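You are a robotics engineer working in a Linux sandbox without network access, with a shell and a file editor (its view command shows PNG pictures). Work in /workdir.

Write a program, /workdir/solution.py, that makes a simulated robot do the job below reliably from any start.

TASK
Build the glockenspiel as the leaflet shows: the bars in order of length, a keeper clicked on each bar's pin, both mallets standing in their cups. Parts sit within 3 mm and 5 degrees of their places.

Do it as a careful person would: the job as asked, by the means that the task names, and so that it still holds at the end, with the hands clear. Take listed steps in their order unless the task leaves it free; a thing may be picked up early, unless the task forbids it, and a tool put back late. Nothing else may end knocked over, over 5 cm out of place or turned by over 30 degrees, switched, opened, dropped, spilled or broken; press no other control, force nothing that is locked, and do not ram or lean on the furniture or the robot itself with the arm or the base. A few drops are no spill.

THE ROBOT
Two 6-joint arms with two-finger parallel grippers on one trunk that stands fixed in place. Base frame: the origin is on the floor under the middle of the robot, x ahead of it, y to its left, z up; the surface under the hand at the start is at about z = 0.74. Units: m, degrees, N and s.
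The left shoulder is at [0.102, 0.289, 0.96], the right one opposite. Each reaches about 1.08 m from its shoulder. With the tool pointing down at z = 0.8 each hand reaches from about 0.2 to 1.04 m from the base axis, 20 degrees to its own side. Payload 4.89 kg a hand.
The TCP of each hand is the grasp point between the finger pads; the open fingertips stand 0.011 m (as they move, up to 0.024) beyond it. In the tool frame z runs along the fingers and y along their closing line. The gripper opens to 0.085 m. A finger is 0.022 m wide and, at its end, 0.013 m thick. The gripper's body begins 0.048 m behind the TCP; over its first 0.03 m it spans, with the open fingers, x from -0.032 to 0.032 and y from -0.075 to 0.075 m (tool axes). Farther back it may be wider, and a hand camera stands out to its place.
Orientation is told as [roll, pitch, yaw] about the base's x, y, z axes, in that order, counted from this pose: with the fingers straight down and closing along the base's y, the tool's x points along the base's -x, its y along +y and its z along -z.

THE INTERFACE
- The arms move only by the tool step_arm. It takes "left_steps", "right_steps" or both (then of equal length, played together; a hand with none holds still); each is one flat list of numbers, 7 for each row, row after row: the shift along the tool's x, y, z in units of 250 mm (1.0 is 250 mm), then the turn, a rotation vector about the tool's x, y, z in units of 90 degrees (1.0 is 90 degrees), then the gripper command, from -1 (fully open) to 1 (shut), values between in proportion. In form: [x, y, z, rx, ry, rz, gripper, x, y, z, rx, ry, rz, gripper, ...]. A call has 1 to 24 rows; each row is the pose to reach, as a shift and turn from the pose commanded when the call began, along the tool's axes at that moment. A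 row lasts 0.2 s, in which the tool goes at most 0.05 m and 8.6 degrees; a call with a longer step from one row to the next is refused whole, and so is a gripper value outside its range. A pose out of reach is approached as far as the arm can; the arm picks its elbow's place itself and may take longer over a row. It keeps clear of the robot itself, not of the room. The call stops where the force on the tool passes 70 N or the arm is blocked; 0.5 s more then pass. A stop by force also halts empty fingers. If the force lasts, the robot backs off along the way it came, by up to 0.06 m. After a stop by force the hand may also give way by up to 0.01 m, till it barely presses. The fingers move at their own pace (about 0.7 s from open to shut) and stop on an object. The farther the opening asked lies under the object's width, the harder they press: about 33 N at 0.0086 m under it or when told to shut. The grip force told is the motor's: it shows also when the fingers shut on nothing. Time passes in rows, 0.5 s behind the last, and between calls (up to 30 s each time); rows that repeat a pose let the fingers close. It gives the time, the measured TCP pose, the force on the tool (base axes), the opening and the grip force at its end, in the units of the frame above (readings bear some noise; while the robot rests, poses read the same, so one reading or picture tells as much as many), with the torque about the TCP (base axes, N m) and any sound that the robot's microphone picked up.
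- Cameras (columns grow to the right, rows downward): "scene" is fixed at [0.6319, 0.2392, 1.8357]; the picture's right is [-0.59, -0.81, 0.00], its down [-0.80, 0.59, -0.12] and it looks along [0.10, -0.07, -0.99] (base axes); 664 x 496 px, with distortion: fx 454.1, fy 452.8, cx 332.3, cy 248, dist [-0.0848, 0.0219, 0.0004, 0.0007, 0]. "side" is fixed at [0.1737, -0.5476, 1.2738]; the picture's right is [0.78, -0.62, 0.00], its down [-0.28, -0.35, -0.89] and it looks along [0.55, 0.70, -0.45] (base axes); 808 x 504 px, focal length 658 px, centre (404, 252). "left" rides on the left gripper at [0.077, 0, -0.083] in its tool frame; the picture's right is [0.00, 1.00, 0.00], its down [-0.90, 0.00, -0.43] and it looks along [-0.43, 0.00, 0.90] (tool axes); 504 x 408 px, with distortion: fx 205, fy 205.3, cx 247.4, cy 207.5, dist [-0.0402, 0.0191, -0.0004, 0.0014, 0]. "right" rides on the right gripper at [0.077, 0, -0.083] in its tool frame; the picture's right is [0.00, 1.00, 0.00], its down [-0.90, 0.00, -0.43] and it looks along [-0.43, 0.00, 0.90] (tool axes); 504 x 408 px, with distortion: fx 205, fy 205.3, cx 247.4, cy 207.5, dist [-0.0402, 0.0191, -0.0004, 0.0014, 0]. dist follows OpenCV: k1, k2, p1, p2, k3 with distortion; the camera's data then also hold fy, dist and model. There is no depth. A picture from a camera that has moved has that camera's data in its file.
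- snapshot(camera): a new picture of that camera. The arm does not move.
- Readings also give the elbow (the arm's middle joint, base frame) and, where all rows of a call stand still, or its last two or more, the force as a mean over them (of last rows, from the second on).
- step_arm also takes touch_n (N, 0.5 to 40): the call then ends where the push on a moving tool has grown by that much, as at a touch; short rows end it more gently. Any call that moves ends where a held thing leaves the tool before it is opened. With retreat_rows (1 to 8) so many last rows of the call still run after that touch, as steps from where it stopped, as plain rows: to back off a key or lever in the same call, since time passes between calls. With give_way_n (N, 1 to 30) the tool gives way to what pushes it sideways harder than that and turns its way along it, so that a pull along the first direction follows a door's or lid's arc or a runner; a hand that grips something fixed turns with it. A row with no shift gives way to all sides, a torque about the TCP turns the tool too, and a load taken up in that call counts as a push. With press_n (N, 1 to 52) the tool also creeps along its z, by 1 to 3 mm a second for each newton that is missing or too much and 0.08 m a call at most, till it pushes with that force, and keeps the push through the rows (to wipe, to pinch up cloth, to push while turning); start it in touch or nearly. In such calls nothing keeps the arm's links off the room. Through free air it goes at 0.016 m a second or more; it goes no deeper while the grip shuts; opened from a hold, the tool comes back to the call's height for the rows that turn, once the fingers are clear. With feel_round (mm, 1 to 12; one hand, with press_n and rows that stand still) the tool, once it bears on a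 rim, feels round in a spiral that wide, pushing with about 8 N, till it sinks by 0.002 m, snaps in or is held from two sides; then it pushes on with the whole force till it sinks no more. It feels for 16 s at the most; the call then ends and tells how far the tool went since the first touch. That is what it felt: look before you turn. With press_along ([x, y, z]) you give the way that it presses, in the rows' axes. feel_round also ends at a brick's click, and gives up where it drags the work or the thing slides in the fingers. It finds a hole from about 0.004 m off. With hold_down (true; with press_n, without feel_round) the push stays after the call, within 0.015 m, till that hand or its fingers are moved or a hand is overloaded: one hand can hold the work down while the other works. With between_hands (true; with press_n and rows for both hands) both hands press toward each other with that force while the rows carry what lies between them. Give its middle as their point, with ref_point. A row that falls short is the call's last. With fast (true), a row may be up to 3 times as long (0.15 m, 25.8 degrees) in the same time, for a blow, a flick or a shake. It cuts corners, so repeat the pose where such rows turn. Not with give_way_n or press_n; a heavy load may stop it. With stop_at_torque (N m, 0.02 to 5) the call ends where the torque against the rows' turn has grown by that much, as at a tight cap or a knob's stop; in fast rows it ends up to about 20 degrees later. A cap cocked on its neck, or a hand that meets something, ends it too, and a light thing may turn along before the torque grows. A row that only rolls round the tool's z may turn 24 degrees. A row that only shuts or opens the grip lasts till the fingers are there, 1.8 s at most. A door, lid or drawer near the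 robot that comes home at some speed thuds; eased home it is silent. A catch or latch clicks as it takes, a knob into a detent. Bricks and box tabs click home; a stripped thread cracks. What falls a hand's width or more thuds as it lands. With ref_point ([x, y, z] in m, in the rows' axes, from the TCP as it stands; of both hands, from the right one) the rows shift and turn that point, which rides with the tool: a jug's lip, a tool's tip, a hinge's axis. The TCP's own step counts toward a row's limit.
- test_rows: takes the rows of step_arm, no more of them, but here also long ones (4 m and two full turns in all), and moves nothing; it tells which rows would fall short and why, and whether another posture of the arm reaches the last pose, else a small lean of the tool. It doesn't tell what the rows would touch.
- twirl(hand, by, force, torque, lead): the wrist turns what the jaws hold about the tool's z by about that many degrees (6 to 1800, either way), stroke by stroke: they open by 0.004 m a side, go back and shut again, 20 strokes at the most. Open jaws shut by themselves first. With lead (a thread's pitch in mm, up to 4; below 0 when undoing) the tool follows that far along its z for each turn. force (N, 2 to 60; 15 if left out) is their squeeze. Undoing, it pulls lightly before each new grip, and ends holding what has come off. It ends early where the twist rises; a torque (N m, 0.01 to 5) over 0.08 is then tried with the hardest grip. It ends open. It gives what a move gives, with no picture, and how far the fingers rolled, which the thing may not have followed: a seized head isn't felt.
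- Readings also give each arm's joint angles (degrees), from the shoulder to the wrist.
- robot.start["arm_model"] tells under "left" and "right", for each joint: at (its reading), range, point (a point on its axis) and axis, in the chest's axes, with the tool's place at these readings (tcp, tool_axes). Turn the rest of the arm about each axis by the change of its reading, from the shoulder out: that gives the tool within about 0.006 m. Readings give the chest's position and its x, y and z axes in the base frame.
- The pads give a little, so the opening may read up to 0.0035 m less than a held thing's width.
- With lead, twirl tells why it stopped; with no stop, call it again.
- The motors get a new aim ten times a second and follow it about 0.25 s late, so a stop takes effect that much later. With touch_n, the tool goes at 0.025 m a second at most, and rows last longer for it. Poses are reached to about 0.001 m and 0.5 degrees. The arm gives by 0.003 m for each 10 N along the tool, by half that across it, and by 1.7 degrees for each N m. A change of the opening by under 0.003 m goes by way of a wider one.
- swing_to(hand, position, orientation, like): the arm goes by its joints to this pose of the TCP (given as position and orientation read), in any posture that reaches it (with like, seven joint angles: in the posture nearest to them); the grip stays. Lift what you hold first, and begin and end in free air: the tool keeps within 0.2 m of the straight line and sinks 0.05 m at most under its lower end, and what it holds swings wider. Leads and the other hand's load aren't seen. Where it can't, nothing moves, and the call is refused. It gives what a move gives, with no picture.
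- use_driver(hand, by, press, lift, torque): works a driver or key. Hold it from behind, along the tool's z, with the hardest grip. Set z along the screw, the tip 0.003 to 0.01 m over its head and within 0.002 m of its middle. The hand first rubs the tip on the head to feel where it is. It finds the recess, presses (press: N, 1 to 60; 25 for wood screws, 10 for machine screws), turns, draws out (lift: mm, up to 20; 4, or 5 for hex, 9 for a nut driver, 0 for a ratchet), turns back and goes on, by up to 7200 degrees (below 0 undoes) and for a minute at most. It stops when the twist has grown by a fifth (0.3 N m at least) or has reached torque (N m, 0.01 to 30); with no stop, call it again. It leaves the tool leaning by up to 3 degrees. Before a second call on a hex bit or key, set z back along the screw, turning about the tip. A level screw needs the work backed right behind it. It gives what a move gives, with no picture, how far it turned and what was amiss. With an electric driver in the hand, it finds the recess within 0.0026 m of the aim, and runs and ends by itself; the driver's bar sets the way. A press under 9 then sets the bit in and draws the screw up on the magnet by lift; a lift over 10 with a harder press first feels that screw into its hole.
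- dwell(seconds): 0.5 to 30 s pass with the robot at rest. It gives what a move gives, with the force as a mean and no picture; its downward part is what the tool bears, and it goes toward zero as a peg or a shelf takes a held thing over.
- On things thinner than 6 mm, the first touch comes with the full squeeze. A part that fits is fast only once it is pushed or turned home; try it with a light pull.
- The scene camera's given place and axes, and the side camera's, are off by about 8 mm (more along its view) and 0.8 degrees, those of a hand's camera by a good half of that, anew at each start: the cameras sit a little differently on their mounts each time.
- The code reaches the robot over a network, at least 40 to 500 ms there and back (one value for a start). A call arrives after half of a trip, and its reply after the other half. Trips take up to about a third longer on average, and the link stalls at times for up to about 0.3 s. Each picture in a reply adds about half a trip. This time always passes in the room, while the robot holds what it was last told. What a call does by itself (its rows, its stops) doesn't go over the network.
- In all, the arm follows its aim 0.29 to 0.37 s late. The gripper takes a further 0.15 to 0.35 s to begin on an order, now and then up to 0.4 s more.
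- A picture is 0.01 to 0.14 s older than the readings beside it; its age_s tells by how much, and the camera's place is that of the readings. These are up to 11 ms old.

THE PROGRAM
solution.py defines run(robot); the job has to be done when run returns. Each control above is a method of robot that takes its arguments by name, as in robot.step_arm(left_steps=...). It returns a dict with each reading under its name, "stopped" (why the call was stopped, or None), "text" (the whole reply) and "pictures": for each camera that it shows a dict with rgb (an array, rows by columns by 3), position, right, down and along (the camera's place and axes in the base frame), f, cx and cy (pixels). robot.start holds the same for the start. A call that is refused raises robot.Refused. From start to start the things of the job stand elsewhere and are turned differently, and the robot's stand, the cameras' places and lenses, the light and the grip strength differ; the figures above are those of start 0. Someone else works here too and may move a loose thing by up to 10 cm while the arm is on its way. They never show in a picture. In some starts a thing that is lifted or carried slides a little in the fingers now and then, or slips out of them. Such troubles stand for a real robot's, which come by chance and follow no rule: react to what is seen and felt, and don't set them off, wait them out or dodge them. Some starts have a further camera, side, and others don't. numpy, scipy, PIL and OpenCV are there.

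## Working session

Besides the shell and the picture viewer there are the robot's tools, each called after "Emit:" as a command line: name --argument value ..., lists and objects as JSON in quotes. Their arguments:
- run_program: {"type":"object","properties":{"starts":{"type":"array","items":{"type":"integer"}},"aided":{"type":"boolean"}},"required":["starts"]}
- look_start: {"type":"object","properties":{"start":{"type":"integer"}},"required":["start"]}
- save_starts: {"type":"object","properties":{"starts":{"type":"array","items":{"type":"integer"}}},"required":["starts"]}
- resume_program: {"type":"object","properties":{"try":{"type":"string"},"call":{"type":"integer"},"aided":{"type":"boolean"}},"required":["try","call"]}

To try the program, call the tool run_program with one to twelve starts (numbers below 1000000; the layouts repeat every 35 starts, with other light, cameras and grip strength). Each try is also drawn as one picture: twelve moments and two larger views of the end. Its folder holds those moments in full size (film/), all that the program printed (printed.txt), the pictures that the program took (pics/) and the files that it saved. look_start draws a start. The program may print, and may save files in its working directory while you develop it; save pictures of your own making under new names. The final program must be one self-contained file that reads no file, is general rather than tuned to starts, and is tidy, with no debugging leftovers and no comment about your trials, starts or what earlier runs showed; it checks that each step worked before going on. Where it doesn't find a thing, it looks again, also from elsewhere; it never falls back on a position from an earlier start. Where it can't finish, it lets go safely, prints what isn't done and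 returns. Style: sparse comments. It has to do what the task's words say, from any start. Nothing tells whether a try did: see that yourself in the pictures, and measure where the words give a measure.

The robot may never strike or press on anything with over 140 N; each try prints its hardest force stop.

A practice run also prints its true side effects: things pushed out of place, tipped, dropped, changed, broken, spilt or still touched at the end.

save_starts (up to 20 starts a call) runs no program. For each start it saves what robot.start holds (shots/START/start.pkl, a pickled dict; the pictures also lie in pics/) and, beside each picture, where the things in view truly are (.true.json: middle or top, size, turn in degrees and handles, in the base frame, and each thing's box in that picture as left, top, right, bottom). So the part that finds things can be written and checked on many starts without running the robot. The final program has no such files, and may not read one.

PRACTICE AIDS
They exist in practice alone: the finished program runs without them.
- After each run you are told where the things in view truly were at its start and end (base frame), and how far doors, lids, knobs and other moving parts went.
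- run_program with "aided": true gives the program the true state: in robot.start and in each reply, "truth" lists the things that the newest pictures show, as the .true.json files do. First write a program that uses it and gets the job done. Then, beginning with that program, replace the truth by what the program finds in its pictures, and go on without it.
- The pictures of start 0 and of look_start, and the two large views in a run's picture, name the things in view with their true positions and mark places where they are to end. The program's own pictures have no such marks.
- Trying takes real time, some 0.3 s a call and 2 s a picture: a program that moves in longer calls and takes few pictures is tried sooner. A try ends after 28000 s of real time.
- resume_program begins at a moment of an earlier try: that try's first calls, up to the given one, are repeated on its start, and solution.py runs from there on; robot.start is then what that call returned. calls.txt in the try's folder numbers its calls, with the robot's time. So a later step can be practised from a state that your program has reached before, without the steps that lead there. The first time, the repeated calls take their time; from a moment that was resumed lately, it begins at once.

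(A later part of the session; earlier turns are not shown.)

```bash
cd /workdir && cat src/d_fit.py src/d_search.py src/e_parts.py
```

```text
# ---------------------------------------------------------------- fitting shapes to pictures

class Box:
    def __init__(self, low, high, pose=Pose(), scale=MM):
        self.low, self.high = np.minimum(low, high) * scale, np.maximum(low, high) * scale
        self.pose = pose

    def placed(self, pose):
        return Box(self.low, self.high, pose @ self.pose, 1.0)

    def corners(self):
        return self.pose(list(itertools.product(*zip(self.low, self.high))))

    def distance(self, point):
        local = self.pose.inv()(point)
        return np.linalg.norm(local - np.clip(local, self.low, self.high), axis=-1)

    def covers(self, points, margin=0.0):
        """Which points lie over or under the box."""
        local = self.pose.inv()(points)[..., :2]
        return ((local > self.low[:2] - margin) & (local < self.high[:2] + margin)).all(-1)

    def entry(self, eye, ways):
        """After how many lengths each way from the eye enters the box."""
        origin, ways = self.pose.inv()(eye), ways @ self.pose.R + 1e-9
        a, b = (self.low - origin) / ways, (self.high - origin) / ways
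        enter, leave = np.minimum(a, b).max(1), np.maximum(a, b).min(1)
        return np.where((enter < leave) & (leave > 0), enter, np.inf)

    def hides(self, eye, points):
        return self.entry(eye, points - eye) < 1 - MM / np.linalg.norm(points - eye, axis=1)


class Solids:
    """Many boxes, for clearance checks."""

    def __init__(self, boxes):
        self.middle = np.array([box.pose((box.low + box.high) / 2) for box in boxes])
        self.axes = np.array([box.pose.R.T for box in boxes])
        self.half = np.array([(box.high - box.low) / 2 for box in boxes])
        self.corners = np.vstack([box.corners() for box in boxes])

    def lowest(self, pose):
        return pose(self.corners)[:, 2].min()

    def gap(self, pose, other, far=0.04):
        """The least distance from these boxes, carried to a pose, to the other ones."""
        offset = other.middle - pose(self.middle)[:, None]
        rough = np.abs(np.einsum("jab,ijb->ija", other.axes, offset)) - other.half
        i, j = np.nonzero(rough.max(2) < np.linalg.norm(self.half, axis=1)[:, None] + far)
        A, B = self.axes[i] @ pose.R.T, other.axes[j]
        tests = np.hstack([A, B, unit(np.cross(A[:, :, None], B[:, None]) + 1e-7).reshape(-1, 9, 3)])
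        width = lambda axes, half: (np.abs(tests @ axes.transpose(0, 2, 1)) * half[:, None]).sum(2)
        apart = np.abs((tests * offset[i, j][:, None]).sum(2)) - width(A, self.half[i]) - width(B, other.half[j])
        return float(apart.max(1).min(initial=far))


class Shape:
    """Solids that hide things, and the edges of a part that a picture can show. Sizes in mm."""

    def __init__(self, dark=False, blurred=False):
        self.solids, self.edges, self.rounds = [], [], []
        self.dark, self.blurred = dark, blurred

    def line(self, a, b, out, drop=0.0, n=None):
        """The edge of an upper face; `out` points away from the face, `drop` is the wall under it."""
        a, b = np.array(a, float), np.array(b, float)
        n = n or int(np.clip(dist(a, b) / 3, 4, 26))
        trim = 1.8 / dist(a, b)
        for s in np.linspace(trim, 1 - trim, n):
            self.edges.append([*(a + s * (b - a)) * MM, *unit(b - a), *out, 0, 0, -drop * MM])
        return self

    def block(self, x0, x1, y0, y1, z0, z1, sides="xXyY"):
        self.solids.append(Box([x0, y0, z0], [x1, y1, z1]))
        lines = {"x": ([x0, y0, z1], [x0, y1, z1], [-1, 0, 0]), "X": ([x1, y0, z1], [x1, y1, z1], [1, 0, 0]),
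                 "y": ([x0, y0, z1], [x1, y0, z1], [0, -1, 0]), "Y": ([x0, y1, z1], [x1, y1, z1], [0, 1, 0])}
        for side in sides:
            self.line(*lines[side], drop=z1 - z0)
        return self

    def ring(self, x, y, z, radius, n=16):
        for t in np.arange(n) * 2 * np.pi / n:
            c, s = np.cos(t), np.sin(t)
            self.edges.append([(x + radius * c) * MM, (y + radius * s) * MM, z * MM, -s, c, 0, c, s, 0, 0, 0, 0])
        return self

    def rod(self, a, b, radius, n):
        """The two sides of a round rod."""
        a, b = np.array(a, float) * MM, np.array(b, float) * MM

        def outline(eye):
            axis, centres = unit(b - a), np.linspace(a, b, n)
            toward = (eye - a) - axis * ((eye - a) @ axis)
            k = min(radius * MM / dist(toward), 0.9)
            outs = [k * unit(toward) + s * np.sqrt(1 - k * k) * unit(np.cross(axis, toward)) for s in (1, -1)]
            return np.vstack([np.c_[centres + radius * MM * out, np.tile([*axis, *out, 0, 0, 0], (n, 1))] for out in outs])
        self.rounds.append(outline)
        return self

    def ball(self, centre, radius, toward=(0, 0, 1), spread=180, n=20):
        """The outline of a ball, within `spread` degrees of a direction."""
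        centre = np.array(centre, float) * MM

        def outline(eye):
            w = unit(eye - centre)
            u = unit(np.cross(w, np.cross(toward, w) + 1e-9))
            t = np.radians(spread) * ((np.arange(n) + 0.5) / n * 2 - 1)[:, None]
            radial, k = u * np.cos(t) + np.cross(w, u) * np.sin(t), radius * MM / dist(eye, centre)
            out = k * w + np.sqrt(1 - k * k) * radial
            return np.c_[centre + radius * MM * out, np.cross(w, radial), out, np.zeros((n, 3))]
        self.rounds.append(outline)
        return self

    def hull(self, points, n):
        """The outline of the convex body round these points."""
        points = np.array(points, float) * MM
        middle = points.mean(0)

        def outline(eye):
            w = unit(middle - eye)
            u = unit(np.cross(w, [0.6, 0.8, 0.01]))
            rays = points - eye
            seen = rays @ np.c_[u, np.cross(w, u)] / (rays @ w)[:, None]
            order = cv2.convexHull(np.float32(1000 * seen), returnPoints=False)[:, 0]
            order = np.r_[order, order[0]]
            way = np.r_[0, np.cumsum(np.linalg.norm(np.diff(seen[order], axis=0), axis=1))]
            at = (np.arange(n) + 0.5) / n * way[-1]
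            k = np.searchsorted(way, at) - 1
            side = points[order[k + 1]] - points[order[k]]
            P = points[order[k]] + side * ((at - way[k]) / (way[k + 1] - way[k]))[:, None]
            out = unit(np.cross(side, P - eye))
            return np.c_[P, unit(side), out * np.sign((out * (P - middle)).sum(1))[:, None], np.zeros((n, 3))]
        self.rounds.append(outline)
        return self

    def cuboid(self, box):
        """The edges of that face of a box which shows most."""
        half, middle, axes = (box.high - box.low) / 2, (box.high + box.low) / 2, np.eye(3)

        def outline(eye):
            k, rows = np.argmax(np.abs(eye - middle) / half), []
            face = np.sign(eye - middle)[k] * half[k] * axes[k]
            for (i, j), s in itertools.product(itertools.permutations({0, 1, 2} - {k}), (1, -1)):
                t = np.linspace(-1, 1, int(np.clip(half[j] / MM, 3, 26)))[:, None] * (half[j] - 1.8 * MM)
                points = middle + face + s * half[i] * axes[i] + t * axes[j]
                rows.append(np.c_[points, np.tile([*axes[j], *(s * axes[i]), *(-2 * face)], (len(t), 1))])
            return np.vstack(rows)
        self.rounds.append(outline)
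        self.solids.append(box)
        return self

    def include(self, other, pose):
        def outline(eye):
            return other.outline(pose.inv()(eye)) @ np.kron(np.eye(4), pose.R.T) + np.r_[pose.p, np.zeros(9)]
        self.rounds.append(outline)
        self.solids += [box.placed(pose) for box in other.solids]
        return self

    def outline(self, eye):
        """Rows of point, tangent, outward direction and the way down the wall."""
        return np.vstack([np.reshape(self.edges, (-1, 12))] + [make(eye) for make in self.rounds])


class Match:
    """Where one picture shows the edges of a shape that lies near a pose."""

    def __init__(self, view, shape, pose, reach, hiding=()):
        self.view = view
        local = view.pose.inv() @ pose
        eye = local.inv().p
        rows = shape.outline(eye)
        P, tangent, out, drop = rows[:, :3], rows[:, 3:6], rows[:, 6:9], rows[:, 9:]
        pixel = view.pixels(local(P))
        along = unit(view.pixels(local(P + 0.2 * MM * tangent)) - pixel)
        normal = along[:, ::-1] * [1, -1]
        normal *= np.sign(((view.pixels(local(P + 0.2 * MM * out)) - pixel) * normal).sum(1) + 1e-12)[:, None]
        wall = ((view.pixels(local(P + drop)) - pixel) * normal).sum(1)
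        narrow = (wall > 0.6) & (wall < 3.5)
        keep = view.shows(pixel) & (local(P)[:, 2] > 0.03) & (shape.blurred | ~narrow)
        keep &= ~drop.any(1) | ((unit(P - eye) * unit(drop)).sum(1) > 0.2)
        for box in shape.solids:
            keep &= ~box.hides(eye, P)
        both = pose(np.vstack([P, P + 2 * MM * out]))
        for box in hiding:
            keep &= ~box.hides(view.pose.p, both).reshape(2, -1).any(0)
        self.index = np.flatnonzero(keep)
        self.points, self.normal, pixel, along = P[keep], normal[keep], pixel[keep], along[keep]
        brighter = np.where(narrow & (wall > 1.3), -1, shape.dark)[keep]
        self.offset, self.strength = self.search(pixel, along, reach, brighter)
        self.target = (pixel * self.normal).sum(1) + self.offset
        self.weight = np.clip(self.strength / 0.08, 0, 1) * (self.strength > 0.025)

    def search(self, pixel, along, reach, brighter):
        """The nearest strong edges; `brighter` is 1 or -1 where their outer side is known to be brighter or darker."""
        if not len(pixel):
            return np.zeros(0), np.zeros(0)
        t = np.arange(-reach - 1.5, reach + 1.51, 0.5)
        line = pixel[:, None] + t[None, :, None] * self.normal[:, None]
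        profile = sum(self.view.colours(line + s * along[:, None]) for s in (-0.8, 0, 0.8)) / 3
        step, t = profile[:, 3:] - profile[:, :-3], t[3:] - 0.75
        mean = unit(profile[:, 3:] + profile[:, :-3] + 20)
        shade = (step * mean).sum(-1)
        change = np.sqrt(shade ** 2 + 4 * np.maximum((step ** 2).sum(-1) - shade ** 2, 0))
        change = np.where(brighter[:, None] == 0, change, np.maximum(brighter[:, None] * shade, 0))
        peak = (change[:, 1:-1] >= change[:, :-2]) & (change[:, 1:-1] >= change[:, 2:])
        score = peak * np.sqrt(change[:, 1:-1]) * np.exp(-0.7 * (t[1:-1] / reach) ** 2)
        row, i = np.arange(len(pixel)), score.argmax(1) + 1
        a, b, c = change[row, i - 1], change[row, i], change[row, i + 1]
        shift = np.clip(0.25 * (c - a) / np.maximum(2 * b - a - c, 1e-6), -0.3, 0.3)
        level = np.linalg.norm(profile[row, i + 1], axis=-1) + 50
        return t[i] + shift, (b - 0.5 * change.min(1)) / level * peak[row, i - 1]

    def errors(self, pose, mount=None):
        camera = self.view.given @ (mount or self.view.mount)
        return (self.view.pixels((camera.inv() @ pose)(self.points)) * self.normal).sum(1) - self.target


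def robust_solve(errors, weights, spread, scale, x=None):
    """Least squares without the outliers; x stays within about `spread` of zero. Gives x and its doubt."""
    free, doubt = np.flatnonzero(spread), np.zeros(len(spread))
    x, prior = np.zeros(len(spread)) if x is None else x.copy(), 1 / spread[free] ** 2
    for i in range(4):
        e = errors(x)
        if i % 2 == 0:
            J = np.column_stack([(errors(x + 1e-5 * (np.arange(len(x)) == k)) - e) / 1e-5 for k in free])
        w = weights / (1 + (e / (scale * (2.0 if i == 0 else 1.0))) ** 2) ** 2
        H = J.T @ (J * w[:, None]) + np.diag(prior)
        x[free] -= np.linalg.solve(H, J.T @ (w * e) + prior * x[free])
    doubt[free] = np.sqrt(np.diag(np.linalg.inv(H)))
    return x, doubt


def freedom(x=0.0, y=0.0, z=0.0, rx=0.0, ry=0.0, rz=0.0):
    return np.r_[np.array([x, y, z]) * MM, np.radians([rx, ry, rz])]


LYING = freedom(x=10, y=10, rz=6)
LOOSE = freedom(10, 10, 10, 12, 8, 6)


class Fit:
    """The pose of a shape in some pictures, and the share of its edges that were found."""

    def __init__(self, shape, start, views, spread=LYING, reaches=(6, 3, 2, 1.5), hiding=(), pivot=None):
        pivot = pivot or flat(*start.p, start.yaw)
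        x, rest = np.zeros(6), pivot.inv() @ start
        for reach in reaches:
            matches = [Match(view, shape, pivot.nudged(x) @ rest, reach, hiding) for view in views]
            weights = np.concatenate([m.weight for m in matches])

            def errors(step):
                pose = pivot.nudged(step) @ rest
                return np.concatenate([m.errors(pose) for m in matches])
            x, self.doubt = robust_solve(errors, weights, spread, 0.35 * reach, x)
        left = errors(x)
        self.pose, self.change, self.count = pivot.nudged(x) @ rest, x, len(left)
        self.share = float((weights * (np.abs(left) < 0.7)).sum() / (len(left) + 3))
        self.closeness = float((weights / (1 + (left / 0.4) ** 2)).sum() / (len(left) + 3))


# ---------------------------------------------------------------- searching pictures by colour

def grid(xs, ys, z):
    return np.array([[x, y, z] for x in xs for y in ys], float)


def border(x0, x1, y0, y1, z, nx, ny):
    """Points along the four sides of a rectangle."""
    xs, ys = np.linspace(x0, x1, nx + 2)[1:-1], np.linspace(y0, y1, ny + 2)[1:-1]
    return np.vstack([grid(xs, [y0, y1], z), grid([x0, x1], ys, z)])


class Pattern:
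    """Groups of colour, weight and points (mm) at which a thing has, or must not have, that colour."""

    def __init__(self, *groups, rolls=False):
        self.rolls = rolls
        self.groups = [(colour, weight, np.array(points, float) * MM) for colour, weight, points in groups]
        self.random = np.random.default_rng(0)

    def scores(self, p, R, views):
        facing = [np.clip((unit(v.pose.p - p) * R[:, :, 2]).sum(1) / 0.3, 0, 1)[:, None, None] for v in views]
        total = 0.0
        for colour, weight, points in self.groups:
            world = p[:, None] + points @ R.transpose(0, 2, 1)
            shown = sum(f * v.colours(v.project(world), v.likeness(colour)) for f, v in zip(facing, views))
            total = total + weight * ((shown[..., 0] + 0.015) / (shown[..., 1] + 0.05)).mean(1)
        return total

    def score(self, pose, views):
        return float(self.scores(pose.p[None], pose.R[None], views)[0])

    def climb(self, poses, views, spread, rounds=14, tries=12):
        """Improves each pose by random steps; gives (score, pose), the best first."""
        p, R = np.array([pose.p for pose in poses]), np.array([pose.R for pose in poses])
        rows = np.arange(len(p))
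        for size in np.geomspace(1.0, 0.1, rounds):
            x = self.random.normal(size=(len(p), tries, 6)) * spread * size
            x[:, 0] = 0
            moved = p[:, None] + x[..., :3] @ R.transpose(0, 2, 1)
            turned = R[:, None] @ Rotation.from_rotvec(x[..., 3:].reshape(-1, 3)).as_matrix().reshape(-1, tries, 3, 3)
            scores = self.scores(moved.reshape(-1, 3), turned.reshape(-1, 3, 3), views).reshape(-1, tries)
            best = scores.argmax(1)
            p, R, top = moved[rows, best], turned[rows, best], scores[rows, best]
        return [(top[i], Pose(p[i], R[i])) for i in np.argsort(-top)]

    def best(self, p, R, views, spread, count=6):
        """The best few distinct poses that grow from these seeds."""
        seeds, result = np.argsort(-self.scores(p, R, views))[:40], []
        for score, pose in self.climb([Pose(p[i], R[i]) for i in seeds], views, spread):
            if all(dist(pose.p, other.p) > 0.015 or pose.turn_to(other) > 20 for _, other in result):
                result.append((score, pose))
        return result[:count]

    def around(self, views, guess, dx, dy, turn):
        """Searches near a pose."""
        x = self.random.uniform(-1, 1, (4000, 3)) * [dx, dy, np.radians(turn)]
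        R = guess.R @ Rotation.from_rotvec(x[:, 2:] * UP).as_matrix()
        return self.best(guess(x * [1, 1, 0]), R, views, LYING)

    def search(self, views, region, height=None, taken=()):
        """Searches where a region shows the first colour, but not in the boxes that are taken.

        The thing lies level at the height, or anyhow if none is given."""
        colour, _, points = self.groups[0]
        spots = region.pose(self.random.uniform(region.low, region.high, (60000 if height else 150000, 3)))
        spots[:, 2] = height + points[:, 2].mean() if height else self.random.uniform(TABLE_Z, MAT_Z + 0.07, len(spots))
        found, seen = sum(v.colours(v.project(spots), v.likeness(colour)) for v in views).T
        chance = (found / (seen + (0.05 if height else 0.5))).astype(float) ** 3 + 1e-9
        for box in taken:
            chance[box.covers(spots, 4 * MM) & (box.distance(spots) < 0.012)] = 1e-12
        spots = self.random.choice(spots, 3000 if height else 6000, p=chance / chance.sum())

        # Two spots on a long thing tell its direction.
        count, long = len(spots), np.ptp(points, axis=0) * [1, 1, 0]
        ways = spots[self.random.integers(count, size=(count, 30))] - spots[:, None]
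        way = unit(ways[np.arange(count), np.abs(np.linalg.norm(ways, axis=2) - 0.45 * dist(long)).argmin(1)])
        yaw = np.arctan2(way[:, 1], way[:, 0]) - np.pi / 2 * (long[1] > long[0])
        yaw[::3] = self.random.uniform(-np.pi, np.pi, len(yaw[::3]))
        roll = self.random.choice(np.radians([0, 0, 0, 40, -40, 85, -85]), count) * (not height and self.rolls)
        R = Rotation.from_euler("ZYX", np.c_[yaw, -np.arcsin(way[:, 2]), roll]).as_matrix()
        R[1::2] = R[1::2] @ about(UP, 180)
        p = spots - np.einsum("nij,nj->ni", R, self.random.choice(points, count))
        p[:, 2] = height or p[:, 2]
        return self.best(p, R, views, LYING if height else LOOSE)

# ---------------------------------------------------------------- the hand and the kit (sizes in mm)

def fingertip(width):
    """How far the fingertips stand beyond the TCP."""
    return 0.011 + np.sqrt(0.0575 ** 2 - (width / 2 - 0.0055) ** 2) - 0.0439


def finger_boxes(width, opening=0.0):
    """The room that the fingers take while they go from `opening` to `width`."""
    inner, outer, t = width / 2 / MM, max(width, opening) / 2 / MM, fingertip(width) / MM
    boxes = [Box([-20, -42, -103], [20, 42, -48])]
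    for s in (1, -1):
        boxes += [Box([-11, s * inner, t - 38], [11, s * (outer + 13), t]),
                  Box([-14, s * inner, t - 58], [14, s * (outer + 31), t - 40]),
                  Box([-18, s * min(inner, 20), -70], [18, s * (outer + 14), t - 40]),
                  Box([-17, s * 58, -92], [17, s * 77, -32])]
    return boxes


def hand_boxes(width, opening=0.0):
    return finger_boxes(width, opening) + [Box([-39, -39, -200], [39, 39, -100]), Box([-58, -19, -122], [-37, 19, -78]),
                                           Box([58, -19, -118], [102, 19, -68]), Box([-55, -55, -300], [55, 55, -200])]


TABLE_Z, MAT_Z = 0.740, 0.752
NOTES = ["red", "orange", "yellow", "green", "teal", "blue", "purple", "white"]
BAR_LENGTH = 170 * 2 ** (-np.array([0, 2, 4, 5, 7, 9, 11, 12]) / 24)
BAR_HOLE = np.linspace(46.9, 33.2, 8)
PITCH = 33.06
PINS = {"red": (3.5 - np.arange(8)) * PITCH, "green": (4 - np.arange(9)) * PITCH}
BAR_TOP, KEEPER_SEAT = 19.5, 28.0  # above the rails' undersides
RAIL_SEATS = [flat(40.05 * MM, 0, 30 * MM, 90 - 3.41), flat(-40.05 * MM, 0, 30 * MM, 90 + 3.41)]
CUPS = np.array([[30, -181, 36], [-30, -181, 36]]) * MM


class Part:
    """A thing's outline, colours and bulk, and where it was last seen."""

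    def __init__(self, name, shape, pattern, bulk, height, turns=(0,), middle=(0, 0, 0)):
        self.name, self.shape, self.pattern, self.bulk = name, shape, pattern, shape.solids + bulk
        self.height, self.turns, self.middle = height, turns, np.array(middle) * MM
        self.colour = pattern and pattern.groups[0][0]
        self.pose, self.fitted, self.astray = None, False, False

    def boxes(self, pose=None):
        pose = pose or self.pose
        return [box.placed(pose) for box in self.bulk] if pose else []

    def edges(self):
        return self.shape

    def turned(self, pose, degrees, axis=UP):
        return pose @ Pose(self.middle, about(axis, degrees)) @ Pose(-self.middle)


class Stick(Part):
    """A part that is long in x. `rough` is its outline however it lies; `section` is its width and height in the middle."""

    def __init__(self, *arguments, rough, middle, section, length):
        super().__init__(*arguments, middle=middle)
        self.rough, self.section, self.length = rough, section, length * MM

    def edges(self):
        return self.shape if self.pose.tilt < 30 else self.rough

    def roll(self):
        return float(np.degrees(np.arctan2(self.pose.R[2, 1], self.pose.R[2, 2])))

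    def rolled(self, pose, degrees):
        return self.turned(pose, degrees, AHEAD)


def barrel(*rings):
    """Points on circles, given as place along x and radius."""
    t = np.linspace(0, 2 * np.pi, 40, endpoint=False)
    return np.vstack([np.c_[np.full(len(t), x), r * np.cos(t), r * np.sin(t)] for x, r in rings])


def rim(x, y, z, corner):
    shape = Shape()
    for s in (1, -1):
        shape.line([s * x, corner - y, z], [s * x, y - corner, z], [s, 0, 0])
        shape.line([corner - x, s * y, z], [x - corner, s * y, z], [0, s, 0])
    return shape


def make_mat():
    pattern = Pattern(("grey", 1, border(-168, 168, -368, 368, 0, 6, 10)),
                      ("grey", -1, border(-187, 187, -387, 387, -6, 6, 10)))
    return Part("mat", rim(175, 375, 0, 4), pattern, [Box([-175, -375, -12], [175, 375, 0])], MAT_Z)


def make_basket():
    pattern = Pattern(("pale", 1, border(-222, 222, -142, 142, 53, 10, 5)),
                      ("pale", -1, border(-236, 236, -156, 156, 54, 10, 5)))
    bulk = [Box([-227, -147, 0], [227, 147, 57]), Box([-190, -110, 0], [190, 110, 75])]
    return Part("basket", rim(226, 146.5, 56, 35), pattern, bulk, TABLE_Z)


def make_leaflet():
    """A tent card; the origin is the middle of its front foot."""
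    face = Pose(R=about([0, 1, 0], 24.5))
    shape = Shape().line([0, -210, 0], [0, 210, 0], [-1, 0, 0])
    for s in (1, -1):
        shape.line([0, s * 210, 0], face([0, s * 210, 120]), [0, s, 0])
    edge = lambda side, foot: face(np.vstack([grid([0], np.linspace(-195, 195, 10), foot)]
                                             + [grid([0], [-side, side], z) for z in (15, 40, 70, 100)]))
    outside = np.vstack([grid([-9], np.linspace(-195, 195, 10), 0), edge(222, 0)[10:]])
    bulk = [Box([0, -211, 0], [60, 211, 300], face), Box([50, -211, 0], [250, 211, 100])]
    return Part("leaflet", shape, Pattern(("pale", 1, edge(202, 10)), ("pale", -1, outside)), bulk, TABLE_Z)


def make_frame():
    shape, bulk = Shape().block(-66, 66, -200, -162, 0, 8, "xXy"), [Box([-60, -140, 0], [60, 140, 5])]
    for s in (1, -1):
        shape.block(-65.9, 65.9, *sorted([s * 134.4, s * 161.8]), 0, 29.7)
        shape.block(*sorted([s * 58.2, s * 65.9]), -134, 134, 0, 26.4, "xX")
        shape.ring(s * 30, -181, 36, 12, 20).ring(s * 30, -181, 36, 8)
        shape.solids.append(Box([s * 30 - 9, -190, 0], [s * 30 + 9, -172, 35.5]))
        bulk.append(Box([s * 30 - 11, -192, 0], [s * 30 + 11, -170, 36]))
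        bulk += [Box([s * 144, -3, 0], [s * 150, 3, 10], seat) for seat in RAIL_SEATS]
    inside = np.vstack([grid([-60, 60], np.linspace(-150, 154, 8), 26), grid([-15, 15], [-150, 154], 30),
                        grid([-58, 0, 58], [-192], 8)])
    outside = np.vstack([grid([-76, 76], np.linspace(-180, 150, 8), 12), grid([-40, 0, 40], [-210, 174], 12)])
    return Part("frame", shape, Pattern(("brown", 1, inside), ("brown", -1, outside)), bulk, MAT_Z, (0, 180), (0, -19, 0))


def make_rail(colour):
    shape = Shape().block(-157.9, 157.9, -7.9, 7.9, 0, 11.7).block(-137.3, 137.3, -5.8, 5.8, 13, 13.01)
    shape.ring(147.3, 0, 11.7, 3.6).ring(-147.3, 0, 11.7, 3.6)
    rough, bulk, top = Shape(blurred=True).cuboid(shape.solids[0]), [], 29 if colour == "red" else 21
    for x in PINS[colour]:
        for outline in (shape, rough):
            outline.rod([x, 0, 15], [x, 0, top - 4], 2, top // 8)
        bulk.append(Box([x - 2, -2, 12], [x + 2, 2, top]))
    along = np.linspace(-132, 132, 12)
    pattern = Pattern((colour, 1, grid(along, [-2.5, 2.5], 13)), (colour, -0.7, grid(along[::2], [-11, 11], 13)),
                      (colour, -0.3, grid([-150, -142, 142, 150], [0], 13)), rolls=True)
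    return Stick(colour + " rail", shape, pattern, bulk, MAT_Z,
                 rough=rough, middle=(0, 0, 6.3), section=(16, 12.6), length=316)


def make_bar(i):
    """The origin is in the middle of the lettered face, the hole toward +x."""
    half = BAR_LENGTH[i] / 2
    shape = Shape().block(0.15 - half, half - 0.15, -12.95, 12.95, -6, 0).ring(BAR_HOLE[i], 0, 0, 2.85)
    pattern = Pattern((NOTES[i], 1, grid(np.linspace(5 - half, half - 5, 7), [-9, 9], 0)),
                      (NOTES[i], -1, border(-half - 6, half + 6, -18, 18, 0, 5, 2)), rolls=True)
    return Stick(NOTES[i] + " bar", shape, pattern, [], MAT_Z + 15 * MM, (0, 180),
                 rough=Shape(blurred=True).cuboid(shape.solids[0]), middle=(0, 0, -3), section=(26, 6), length=2 * half)


def make_mallet():
    """The origin is the end of the handle, +x toward the ball."""
    shape = Shape().hull(barrel((0, 4.2), (2, 5.9), (59.5, 5.9), (61.5, 4.2)), 56)
    shape.rod([88, 0, 0], [145, 0, 0], 3.4, 8).ball([190.6, 0, 0], 10.7, (1, 0, 0), 140)
    pattern = Pattern(("black", 0.6, grid(np.linspace(5, 57, 6), [-2.5, 2.5], 0)),
                      ("black", -0.6, border(-9, 72, -12, 12, 0, 4, 1)),
                      ("straw", 0.4, grid([186, 195], [-4, 4], 0)), ("straw", -0.4, border(174, 207, -17, 17, 0, 1, 1)))
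    bulk = [Box([0, -6, -6], [62, 6, 6]), Box([62, -3.5, -3.5], [180, 3.5, 3.5]), Box([180, -10, -10], [202, 10, 10])]
    return Stick("mallet", shape, pattern, bulk, MAT_Z + 15.5 * MM,
                 rough=shape, middle=(105, 0, 0), section=(7, 7), length=210)


class Keeper(Part):
    """The origin is its middle; its closed end leans from +z toward +x by `tilt`."""
    POINTS = barrel((-6, 6.5), (4.4, 6.5), (6, 5))

    def __init__(self, tilt, pose):
        self.tries = 0
        self.rest(tilt, pose)

    def rest(self, tilt, pose):
        body = Pose(R=about([0, 1, 0], tilt - 90))
        self.tilt, self.axis, self.points = tilt, body.R[:, 0], body(self.POINTS) * MM
        bulk = [Box([-6, -5.6, -5.6], [6, 5.6, 5.6], body)]
        super().__init__("keeper", Shape(dark=True).hull(self.points / MM, 32), None, bulk, -self.points[:, 2].min())
        self.pose = pose
```

```bash
cd /workdir && cat src/f_find.py src/g_hand.py
```

```text
# ---------------------------------------------------------------- finding things

def shown(shape, pose, view):
    """The share of a shape's outline that lies in the picture."""
    return view.shows(view.project(pose(shape.outline(pose.inv()(view.pose.p))[:, :3]))).mean()


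def calibrate(views, landmarks):
    """Sets the views' mount so that parts lying on the mat look right in all of them; False if that fails."""
    shapes, poses, pairs = [], [], []
    for part, rough in landmarks:
        starts = [(v, part.pattern.climb([rough] * 4, [v], LYING, 8)[0][1])
                  for v in views if shown(part.shape, rough, v) > 0.6]
        options = [[(v, Fit(part.shape, part.turned(pose, turn), [v], freedom(8, 8, 12, 1, 1, 4))) for v, pose in starts]
                   for turn in part.turns]
        fits = [(v, f) for v, f in max(options, key=lambda o: sum(f.share for _, f in o)) if f.share > 0.65]
        if fits:
            pairs += [(len(poses), Match(v, part.shape, f.pose, 1.5)) for v, f in fits]
            shapes.append(part.shape)
            poses.append(flat(*fits[0][1].pose.p[:2], part.height, fits[0][1].pose.yaw))
    if not pairs:
        return False
    mount, spread = views[0].mount, np.r_[freedom(10, 10, 10, 1, 1, 1), np.tile(LYING, len(poses))]

    def errors(x):
        camera, moved = mount.nudged(x), [pose.nudged(step) for pose, step in zip(poses, x[6:].reshape(-1, 6))]
        return np.concatenate([m.errors(moved[k], camera) for k, m in pairs])

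    for scale, reach in ((8, 0), (2, 0), (0.7, 0), (1.5, 5), (0.8, 3), (0.4, 2), (0.3, 1.5)):
        if reach:
            pairs = [(k, Match(v, shapes[k], pose, reach)) for k, pose in enumerate(poses) for v in views
                     if shown(shapes[k], pose, v) > 0.3]
        weights = np.concatenate([m.weight for _, m in pairs])
        x, doubt = robust_solve(errors, weights, spread, scale)
        misfit = np.median(np.abs(errors(x))[weights > 0.3])
        mount, poses = mount.nudged(x), [pose.nudged(step) for pose, step in zip(poses, x[6:].reshape(-1, 6))]
        for view in views:
            view.mount = mount
    calibrate.info = (len(pairs), misfit, doubt[:6], list(zip(shapes, poses)))
    return misfit < 0.4 and doubt[:3].max() < 0.7 * MM


def best_views(shape, pose, views, count=3):
    worth = [shown(shape, pose, v) / dist(v.pose.p, pose.p) ** 2 for v in views]
    return [views[i] for i in np.argsort(worth)[::-1][:count] if worth[i] > 0]


def contrast(spots, view):
    """The brightness of keeper-sized spots against that round them."""
    w = unit(view.pose.p - spots.mean(0))
    u, t = unit(np.cross(w, [0.6, 0.8, 0.01])), np.linspace(0, 2 * np.pi, 12, endpoint=False)[:, None]
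    circle = u * np.cos(t) + np.cross(w, u) * np.sin(t)
    inner, outer = (view.colours(view.project(spots[:, None] + r * MM * circle)).max(-1) + 2 for r in (5, 11))
    return inner.mean(1) / outer.mean(1)


def hole_doubt(middle, axis, views, hiding):
    """How much a dark hole, or none, in the end that shows speaks against the closed end being toward `axis`."""
    u, t = unit(np.cross(axis, [0.6, 0.8, 0.01])), np.linspace(0, 2 * np.pi, 10, endpoint=False)[:, None]
    circle, total = u * np.cos(t) + np.cross(axis, u) * np.sin(t), 0.0
    for view in views:
        facing = axis @ unit(view.pose.p - middle)
        end = middle + np.sign(facing) * 5.5 * MM * axis
        if abs(facing) > 0.5 and not any(box.hides(view.pose.p, end[None])[0] for box in hiding):
            hole, face = (view.colours(view.project(end + r * MM * circle)).mean(1) + 3 for r in (1.2, 4.2))
            wrong = np.sign(facing) * (0.88 - hole.mean() / np.median(face))
            total += np.clip(2 * wrong, 0, 0.2) * min(1.0, (abs(facing) - 0.5) / 0.25)
    return total / len(views)


def lettering(bar, pose, views, hiding):
    """The share of the letter's place that stands out from the bar's colour; nan if no picture shows it."""
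    x = 15 - bar.length / MM / 2
    steps = np.linspace(-5.5, 5.5, 9)
    points, shares = pose(np.vstack([grid(x + steps, steps, 0), grid(x + steps, [-9.5, 9.5], 0)]) * MM), []
    for view in views:
        pixels = view.project(points)
        if (unit(view.pose.p - points[40]) @ pose.R[:, 2] > 0.3 and view.shows(pixels).all()
                and not any(box.hides(view.pose.p, points).any() for box in hiding)):
            colours = view.colours(pixels)
            ground = np.median(colours[81:], axis=0)
            shares.append((np.abs(colours[:81] - ground).max(1) > 0.16 * ground.max() + 8).mean())
    return np.median(shares) if shares else np.nan


TABLE = Box([0.45, -0.6, 0], [1.15, 0.75, TABLE_Z], scale=1)


class Room:
    """What is known to stand on the table."""

    def __init__(self):
        self.mat, self.basket, self.leaflet, self.frame = make_mat(), make_basket(), make_leaflet(), make_frame()
        self.rails = [make_rail("red"), make_rail("green")]
        self.bars = [make_bar(i) for i in range(8)]
        self.mallets = [make_mallet(), make_mallet()]
        self.keepers, self.racks = [], []

    def things(self):
        return [self.mat, self.basket, self.leaflet, self.frame, *self.rails, *self.bars, *self.mallets, *self.keepers]

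    def boxes(self, *without):
        return [box for thing in self.things() if thing not in without for box in thing.boxes()] + self.racks

    def solids(self, *without):
        """All but the mat and the table; whatever stands to the right of the mat counts as a low block."""
        beside = Box([-250, -900, -12], [400, -425, 45], self.mat.pose or flat(0, 0, 0))
        return Solids(self.boxes(self.mat, *without) + [beside])

    def ground(self):
        return Solids(self.mat.boxes() + [TABLE])

    def near(self, point, radius, *without):
        """The boxes that come within `radius` of a point."""
        boxes = self.boxes(*without)
        return [box for box in boxes if box.distance(point) < radius]

    def surface(self, point):
        """The point of the highest thing under a place."""
        top = np.r_[point[:2], MAT_Z + 0.052]
        depths = [box.entry(top, -UP[None])[0] for box in self.boxes(self.leaflet)]
        return top - UP * np.clip(min(depths), 0, top[2] - TABLE_Z)

    def note_racks(self):
        bars = [bar.pose for bar in self.bars if bar.pose and abs(bar.pose.p[2] - bar.height) < 2 * MM]
        for pose in bars:
            reach = 57 if any(dist(pose([0, 0.057, 0]), other.p) < 0.01 for other in bars) else 21
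            self.racks += [Box([s * 31, -21, -15], [s * 49, reach, -6], pose) for s in (1, -1)]
        for mallet in self.mallets:
            if mallet.pose and abs(mallet.pose.p[2] - mallet.height) < 2 * MM:
                self.racks += [Box([x - 5, -8, -15], [x + 5, 8, 2], mallet.pose) for x in (75, 162)]

    def hiding(self, part, *without):
        return self.near(part.pose.p, 0.25, part, self.mat, *without)

    def refit(self, part, views, spread=LYING, hiding=(), reaches=(6, 3, 2, 1.5)):
        """Corrects a part's pose; False if the pictures show that it is not there."""
        fit = Fit(part.edges(), part.pose, views, spread, reaches, self.hiding(part) + list(hiding))
        if fit.share > 0.5:
            part.pose = fit.pose
        part.fit = fit
        return fit.share > 0.5 or fit.count < 10

    def rests(self, part, pose):
        """Whether a part in that pose would touch something without sinking into it."""
        things = Solids(self.boxes(part) + [TABLE])
        return -7 * MM < Solids(part.shape.solids or part.bulk).gap(pose, things) < 11 * MM

    def choose(self, part, options, views, loose=False):
        """Takes the rough pose that the edges and colours bear out best; False if there is none."""
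        shape, turns, spread = (part.rough, [0], LOOSE) if loose else (part.shape, part.turns, LYING)
        best = (0.8 if part is self.basket else 0.95 if loose else 1.1, None)
        for score, rough in options:
            if score < 0.3 or best[0] > 1.6:
                continue
            good = best_views(shape, rough, views, 4)
            for turn, reaches in itertools.product(turns, [(3, 2, 1.5), (8, 5, 3, 2, 1.5)]):
                fit = Fit(shape, part.turned(rough, turn), good, spread, reaches)
                value = fit.share + part.pattern.score(fit.pose, good)
                if value > best[0] and fit.share > 0.35 and (not loose or self.rests(part, fit.pose)):
                    best = (value, fit.pose)
        part.pose, part.value = best[1], best[0]
        return part.pose is not None

    def locate(self, part, views, region=TABLE, loose=False):
        """Searches the pictures for a part, lying as it came or (loose) anyhow."""
        alike = [t for t in self.things() if t.pose and t is not part and t.colour == part.colour]
        taken = [box for thing in [*alike, self.basket, self.leaflet] for box in thing.boxes()]
        options = [o for height in [part.height, None][:1 + loose] for o in part.pattern.search(views, region, height, taken)]
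        options = [o for o in options if all(not same(o[1], t.pose, 0.012, 180) for t in alike if t.name == part.name)]
        return self.choose(part, options, views, loose)

    def settle(self, part, views):
        """Finds from close pictures just how a loose part lies; False if it is not there."""
        hiding, start = self.hiding(part), part.pose
        rolls = (0, 20, -20, 45, -45, 90) if part in self.bars else (0, 30, -30) if part in self.rails else (0,)
        fits = [Fit(part.rough, part.rolled(start, roll), views, LOOSE, hiding=hiding) for roll in rolls]
        fit = max(fits, key=lambda f: f.closeness + 0.3 * part.pattern.score(f.pose, views) * (part in self.rails))
        part.fit = fit
        if fit.share < 0.45:
            return False
        part.pose = fit.pose
        if part in self.mallets or (part in self.bars and part.pose.tilt > 90):
            part.pose = part.rolled(part.pose, -part.roll() if part in self.mallets else 180)
        if part.pose.tilt < 30:
            fits = [Fit(part.shape, part.turned(part.pose, turn), views, LOOSE / 3, (3, 2, 1.5), hiding) for turn in part.turns]
            part.pose = max(fits, key=lambda f: f.closeness).pose
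        if part in self.bars:
            options = [part.rolled(part.turned(part.pose, turn), roll) for turn in (0, 180) for roll in (0, 180)]
            marks = [lettering(part, pose, views, hiding) for pose in options]
            part.marks = marks
            part.pose = options[np.nanargmax(marks)] if np.nanmax([*marks, 0]) > 0.08 else options[1]
        if part not in self.mallets and abs(part.pose.R[2, 0]) < 0.02 and abs(wrap(part.roll(), 90)) < 5:
            level = about(UP, part.pose.yaw) @ about(AHEAD, 90 * round(part.roll() / 90))
            part.pose = Pose(part.pose(part.middle), level) @ Pose(-part.middle)
            under = Solids(part.boxes()).lowest(Pose())
            for floor in (TABLE_Z, MAT_Z, MAT_Z + 9 * MM):
                part.pose = part.pose.raised((floor - under) * (abs(floor - under) < 1.8 * MM))
        return True

    def locate_furniture(self, views):
        """The mat lies under the kit, the basket to its left and the leaflet behind it."""
        kit = np.vstack([box.corners() for part in [self.frame, *self.bars] for box in part.boxes()])
        guess = flat(*(kit.min(0) + kit.max(0))[:2] / 2, MAT_Z)
        if self.choose(self.mat, self.mat.pattern.around(views, guess, 0.06, 0.12, 6), views):
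            for thing, x, y, dx, dy, turn in ((self.basket, 0.05, 0.55, 0.08, 0.06, 8),
                                              (self.leaflet, 0.25, 0, 0.06, 0.25, 14)):
                guess = (self.mat.pose @ flat(x, y, 0)).at_height(TABLE_Z)
                self.choose(thing, thing.pattern.around(views, guess, dx, dy, turn), views)
        return self.mat.pose is not None

    def dark_spots(self, view):
        """Where a picture shows black patches of a keeper's size."""
        bright = cv2.GaussianBlur((view.rgb / view.grey).max(2), (0, 0), 0.7)
        pixels, areas = [], []
        for level in (0.14, 0.19, 0.25, 0.32, 0.41, 0.52, 0.65):
            _, labels, stats, middles = cv2.connectedComponentsWithStats(np.uint8(bright < level))
            for k, (x, y, w, h, area) in enumerate(stats):
                if k and 14 < area < 2500 and area > 0.45 * w * h and max(w, h) < 2.8 * min(w, h) and min(x, y) > 5:
                    window = np.s_[y - 5:y + h + 5, x - 5:x + w + 5]
                    away = cv2.distanceTransform(np.uint8(labels[window] != k), cv2.DIST_L2, 3)
                    around = np.median(bright[window][(away > 2.5) & (away < 5)])
                    if np.median(bright[window][away == 0]) < 0.58 * around and 0.45 < level / around < 0.8:
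                        pixels.append(middles[k])
                        areas.append(area)
        if not pixels:
            return []
        pixels, eye = np.array(pixels), view.pose.p
        rays = view.rays(pixels)
        depth = (TABLE_Z - eye[2]) / np.minimum(rays[:, 2], -1e-3)
        ruled_out = ~view.shows(pixels) | (rays[:, 2] > -0.45)
        for thing in self.things():
            for box in [] if thing in self.keepers else thing.boxes():
                entry = box.entry(eye, rays)
                depth = np.minimum(depth, entry)
                if thing in (self.basket, self.leaflet, *self.mallets):
                    ruled_out |= np.isfinite(entry)
        depth += 6 * MM / np.minimum(rays[:, 2], -0.1)
        du, dv = (view.rays(pixels + step) - rays for step in np.eye(2))
        size = areas * np.linalg.norm(np.cross(du, dv), axis=1) * (depth / MM) ** 2
        spots = eye + rays * depth[:, None]
        local = self.mat.pose.inv()(spots)
        inside = (np.abs(local[:, 1]) < 0.42) & (local[:, 0] ** 2 < 0.4 ** 2) & (spots[:, 0] > self.mat.pose.p[0] - 0.21)
        return list(spots[inside & ~ruled_out & (size > 90) & (size < 420)])

    def blackness(self, spot, views):
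        """For each picture with a free sight of a spot: its brightness against that round it."""
        boxes, result = [box for box in self.near(spot, 0.15, *self.keepers) if box.distance(spot) > 3 * MM], []
        t = np.linspace(0, 2 * np.pi, 12, endpoint=False)[:, None]
        for view in views:
            w = unit(view.pose.p - spot)
            u = unit(np.cross(w, [0.6, 0.8, 0.01]))
            circle = u * np.cos(t) + np.cross(w, u) * np.sin(t)
            pixels = view.project(spot + np.vstack([4 * MM * circle, 12 * MM * circle]))
            if view.shows(pixels[:12]).all() and w[2] > 0.5 and not any(b.hides(view.pose.p, spot[None])[0] for b in boxes):
                bright = (view.colours(pixels) / view.grey).max(1)
                result.append(np.median(bright[:12]) / np.median(bright[12:]))
        return np.array(result)

    def spot_keepers(self, views, anywhere=False):
        """Forgets loose keepers that these pictures show to be gone, and adds new ones."""
        def plausible(spot, otherwise):
            dark = self.blackness(spot, views) < 0.66
            return dark.mean() >= 0.5 if len(dark) else otherwise
        self.keepers = [k for k in self.keepers if k.fitted or plausible(k.pose.p, True)]
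        found = [(dist(spot, view.pose.p) / unit(view.pose.p - spot)[2] ** 2, spot, unit(view.pose.p - spot))
                 for view in views for spot in self.dark_spots(view)]
        shady = self.boxes(self.mat, self.basket, self.leaflet, *self.keepers)
        for _, spot, way in sorted(found, key=lambda f: f[0]):
            known = any(dist(k.pose.p, spot) < 0.03 and dist(np.cross(k.pose.p - spot, way)) < 9 * MM for k in self.keepers)
            shade = not anywhere and any(box.covers(spot, 4 * MM) for box in shady)
            shade |= any(dist(np.cross(cup - spot, way)) < 9 * MM for cup in self.frame.pose(CUPS))
            if not known and not shade and plausible(spot, False):
                self.keepers.append(Keeper(0, Pose(spot)))

    def examine(self, keeper, views):
        """Finds from close pictures where and how a keeper lies; False if it is not there."""
        steps = np.arange(-4, 5) * 2 * MM
        spots = keeper.pose.p + np.array(list(itertools.product(steps, steps, 1.5 * steps)))
        spots = spots[spots[:, 2] > TABLE_Z + 3 * MM]
        shade = sum(np.log(contrast(spots, view)) for view in views) / len(views)
        middle = spots[(shade + 10 * np.linalg.norm(spots - keeper.pose.p, axis=1)).argmin()]
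        hiding, options = self.near(middle, 0.1, keeper), []
        for tilt, yaw in [(0, 0), (180, 0), *itertools.product((45, 90, 135), range(0, 360, 45))]:
            trial = Keeper(tilt, None)
            fit = Fit(trial.shape, flat(*middle, yaw), views, freedom(3, 3, 3, rz=20 * (tilt % 180 > 0)), (4, 2.5, 1.5), hiding)
            doubt = hole_doubt(fit.pose.p, fit.pose.R @ trial.axis, views, hiding)
            options.append((fit.closeness - doubt - 0.08 * (tilt % 90 > 0), tilt, fit))
        keeper.options = sorted(options, key=lambda o: -o[0])
        _, tilt, fit = keeper.options[0]
        if fit.share < 0.5 or shade.min() > -0.35:
            return False
        keeper.rest(tilt, fit.pose)
        for floor in (TABLE_Z, MAT_Z):
            if abs(fit.pose.p[2] - floor - keeper.height) < 2.5 * MM:
                keeper.pose = fit.pose.at_height(floor + keeper.height)
        return True


# ---------------------------------------------------------------- a hand with its camera

class Hand(Arm):
    """An arm that keeps clear of what the room holds, and knows what it carries."""

    def __init__(self, robot, name, room):
        self.load, self.hold, self.held_width, self.plan = None, None, 0.0, None
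        super().__init__(robot, name)
        self.room, self.other = room, None
        self.mount, self.grey = Pose(), (150, 150, 150)
        self.home = Pose([0.43, 0.5 * self.side, 1.03], tool_axes())

    def look(self):
        picture = self.robot.snapshot(camera=self.name)["pictures"][self.name]
        return View(picture, self.mount, self.grey, self.pose, finger_boxes(self.width))

    def calibrate(self, views, landmarks):
        """Finds how the camera sits, and how far the told tool position is from the camera's world."""
        good = calibrate(views, landmarks)
        self.mount = views[0].mount
        A = np.vstack([np.c_[np.eye(3), view.tool.R] for view in views] + [0.3 * np.eye(3, 6)[2:]])
        b = np.concatenate([view.given.p - view.tool.p for view in views] + [[0]])
        shift = np.linalg.lstsq(A, b, rcond=None)[0][:3]
        self.bias, self.pose, self.aim = self.bias + shift, self.pose.shifted(shift), self.aim.shifted(shift)
        for view in views:
            view.tool = view.tool.shifted(shift)
            view.adjust(self.mount, self.grey)
        return good

    def body(self):
        load = self.load.boxes(self.hold) if self.load else []
        return Solids(hand_boxes(min(self.width, self.opening) if not load else self.width, self.opening) + load)

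    def route(self, goal):
        """Stops on a clear way to a pose. A load stays low, so that a fall does little harm."""
        body, things, step = self.body(), self.room.solids(), 8 * MM
        floor, margin = (MAT_Z + 0.016, 0.011) if self.load else (MAT_Z + 0.066, 0.02)
        for end in (self.aim, goal):
            margin = np.clip(0.9 * max(body.gap(end.raised(h), things) for h in (0, 0.03, 0.06)), 3 * MM, margin)
        best = (np.inf, None)
        for back in (0, 0.07, 0.16):
            vias = [end.shifted(-back * AHEAD) for end in (self.aim, goal) if back]
            if best[0] < max(self.aim.p[2], goal.p[2], 0.85) + 0.05 or not all(self.reaches(via, 4) for via in vias):
                continue
            rows = [self.aim, *self.path([*vias, goal], 0.075, 20, ease=False)]
            own = np.array([row.p[2] for row in rows])
            z = np.ceil((own + floor - [body.lowest(row) for row in rows]) / step) * step
            for i, row in enumerate(rows):
                while body.gap(row.at_height(z[i]), things) < margin:
                    z[i] += step
            i = np.arange(len(z))
            z = (z - 3 * step * np.maximum(np.abs(i[:, None] - i) - 1, 0)).max(1)
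            z = np.maximum(z, own * (not self.load or i % i[-1] == 0))
            z = np.minimum(np.maximum.accumulate(z), np.maximum.accumulate(z[::-1])[::-1])
            rows = [row.at_height(height) for row, height in zip(rows, z)]
            bends = np.abs(np.diff([row.p for row in rows], 2, axis=0)).max(1, initial=0) > 0.7 * MM
            stops = [*itertools.compress(rows, [z[0] > own[0], *bends, z[-1] > own[-1]]), goal]
            cost = z.max() + 0.3 * back
            if (cost < best[0] and all(body.gap(row, things) > 0.8 * margin for row in rows[1:-1])
                    and all(self.reaches(stop, 4) for stop in stops)):
                best = (cost, stops)
        if not best[1]:
            raise Trouble(f"there is no clear way for the {self.name} hand")
        return best[1]

    def travel(self, goal):
        self.other.park()
        near = dist(goal.p[:2], self.aim.p[:2]) < 5 * MM and goal.turn_to(self.aim) < 4
        if not self.move(*([goal] if near else self.route(goal)), speed=0.13 if self.load else 0.22):
            raise Trouble(f"the {self.name} hand was stopped on its way")

    def park(self):
        if dist(self.aim.p, self.home.p) > 0.02:
            self.move(*self.route(self.home), speed=0.22)

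    def viewpoint(self, target, distance, yaw, pitch, used):
        """A pose near the one asked for, with as free a sight of the target as can be had, unlike those used."""
        body, things, options = self.body(), self.room.solids(), []
        outward = np.cross(unit((target - self.kin.points[0]) * [1, 1, 0]), UP)
        walls = [box for box in self.room.near(target, distance) if box.distance(target) > 4 * MM]
        points = target + np.vstack([barrel((0, 8))[::5, [1, 2, 0]], -3 * UP]) * MM
        points = points[[all(box.distance(point) > 0 for box in walls) for point in points]]
        ways = itertools.product((0, 20, -20, 45, -45, 80, -80), (0, 12, 24, 36), (0, 20, -20), (1, 1.25, 1.6))
        for turn, lean, raised, farther in ways:
            R = about(outward, lean) @ tool_axes(yaw + turn, pitch + raised)
            sight = R @ unit([-0.3, 0, 0.95])
            if sight[2] < -0.6:
                alike = sum(max(0.0, 25 - angle(sight, pose.R @ [-0.3, 0, 0.95])) for pose in used)
                cost = abs(turn) + 1.5 * lean + abs(raised) + 90 * farther + 3 * alike
                options.append((cost, target - sight * distance * farther, R))
        eyes = np.repeat([eye for _, eye, _ in options], len(points), axis=0)
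        hidden = np.zeros(len(eyes), bool)
        for box in walls:
            hidden |= box.hides(eyes, np.tile(points, (len(options), 1)))
        costs = [cost for cost, _, _ in options] + 35 * hidden.reshape(len(options), -1).sum(1)
        for _, eye, R in (options[i] for i in np.argsort(costs)):
            pose = Pose(eye - R @ [0.077, 0, -0.083], R)
            if (body.gap(pose, things) > 0.012 and body.lowest(pose) > MAT_Z + 0.016
                    and self.reaches(pose) and self.reaches(pose.at_height(max(0.86, pose.p[2])))):
                return pose
        return None

    def watch(self, target, distance, *angles):
        """Pictures of a place, from each (yaw, pitch) that can be had."""
        poses, views = [], []
        for yaw, pitch in angles:
            poses += filter(None, [self.viewpoint(np.array(target), distance, yaw, pitch, poses)])
        while poses:
            poses.sort(key=self.aim.turn_to)
            self.travel(poses.pop(0))
            views.append(self.look())
        return views

    def steady(self, goal, within=0.7 * MM):
        """Goes to a pose close by, and again if the tool comes to rest beside it."""
        for _ in range(3):
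            if not self.move(goal, speed=0.025, touch_n=5) or dist(self.pose.p[:2], goal.p[:2]) < within:
                break
            self.aim = self.aim.shifted(0.3 * (self.pose.p - self.aim.p))

    def lower(self, goal, force=5.0, speed=0.012):
        """Goes down till it is there or touches; gives the height that is left."""
        self.move(goal, speed=speed, touch_n=force)
        return self.pose.p[2] - goal.p[2]

    def feel(self, force, radius):
        """Feels for a hole straight below and pushes in."""
        self.play([self.aim] * 2, press_n=force, feel_round=radius, press_along=list(map(float, -self.aim.R[2])))

    def take(self, part, grip):
        """Shuts the fingers, which centre the part between them."""
        self.grip(0.0)
        if abs(self.width - grip.width) > grip.tolerance:
            part.astray = True
            self.release(grip.opening)
            raise Trouble(f"the fingers missed the {part.name}")
        off = self.pose.inv() @ part.pose @ grip.tool
        self.hold = Pose(off.p * [1, 0, 1], rot(rotvec(off.R) * [0, 1, 0])) @ grip.tool.inv()
        self.load, self.held_width, part.pose = part, self.width, None

    def note(self, reply):
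        super().note(reply)
        if self.load and ("left the tool" in (self.stopped or "") or self.width < self.held_width - 5 * MM):
            part, self.load = self.load, None
            part.pose, part.astray, self.aim = self.pose @ self.hold, True, self.pose
            self.opening = self.held_width + 6 * MM
            raise Trouble(f"the {part.name} slipped out")

    def release(self, opening):
        if self.load:
            self.load.pose, self.load = self.pose @ self.hold, None
        self.grip(opening)
        self.move(withdrawn(self.aim, 0.025), speed=0.08)
```

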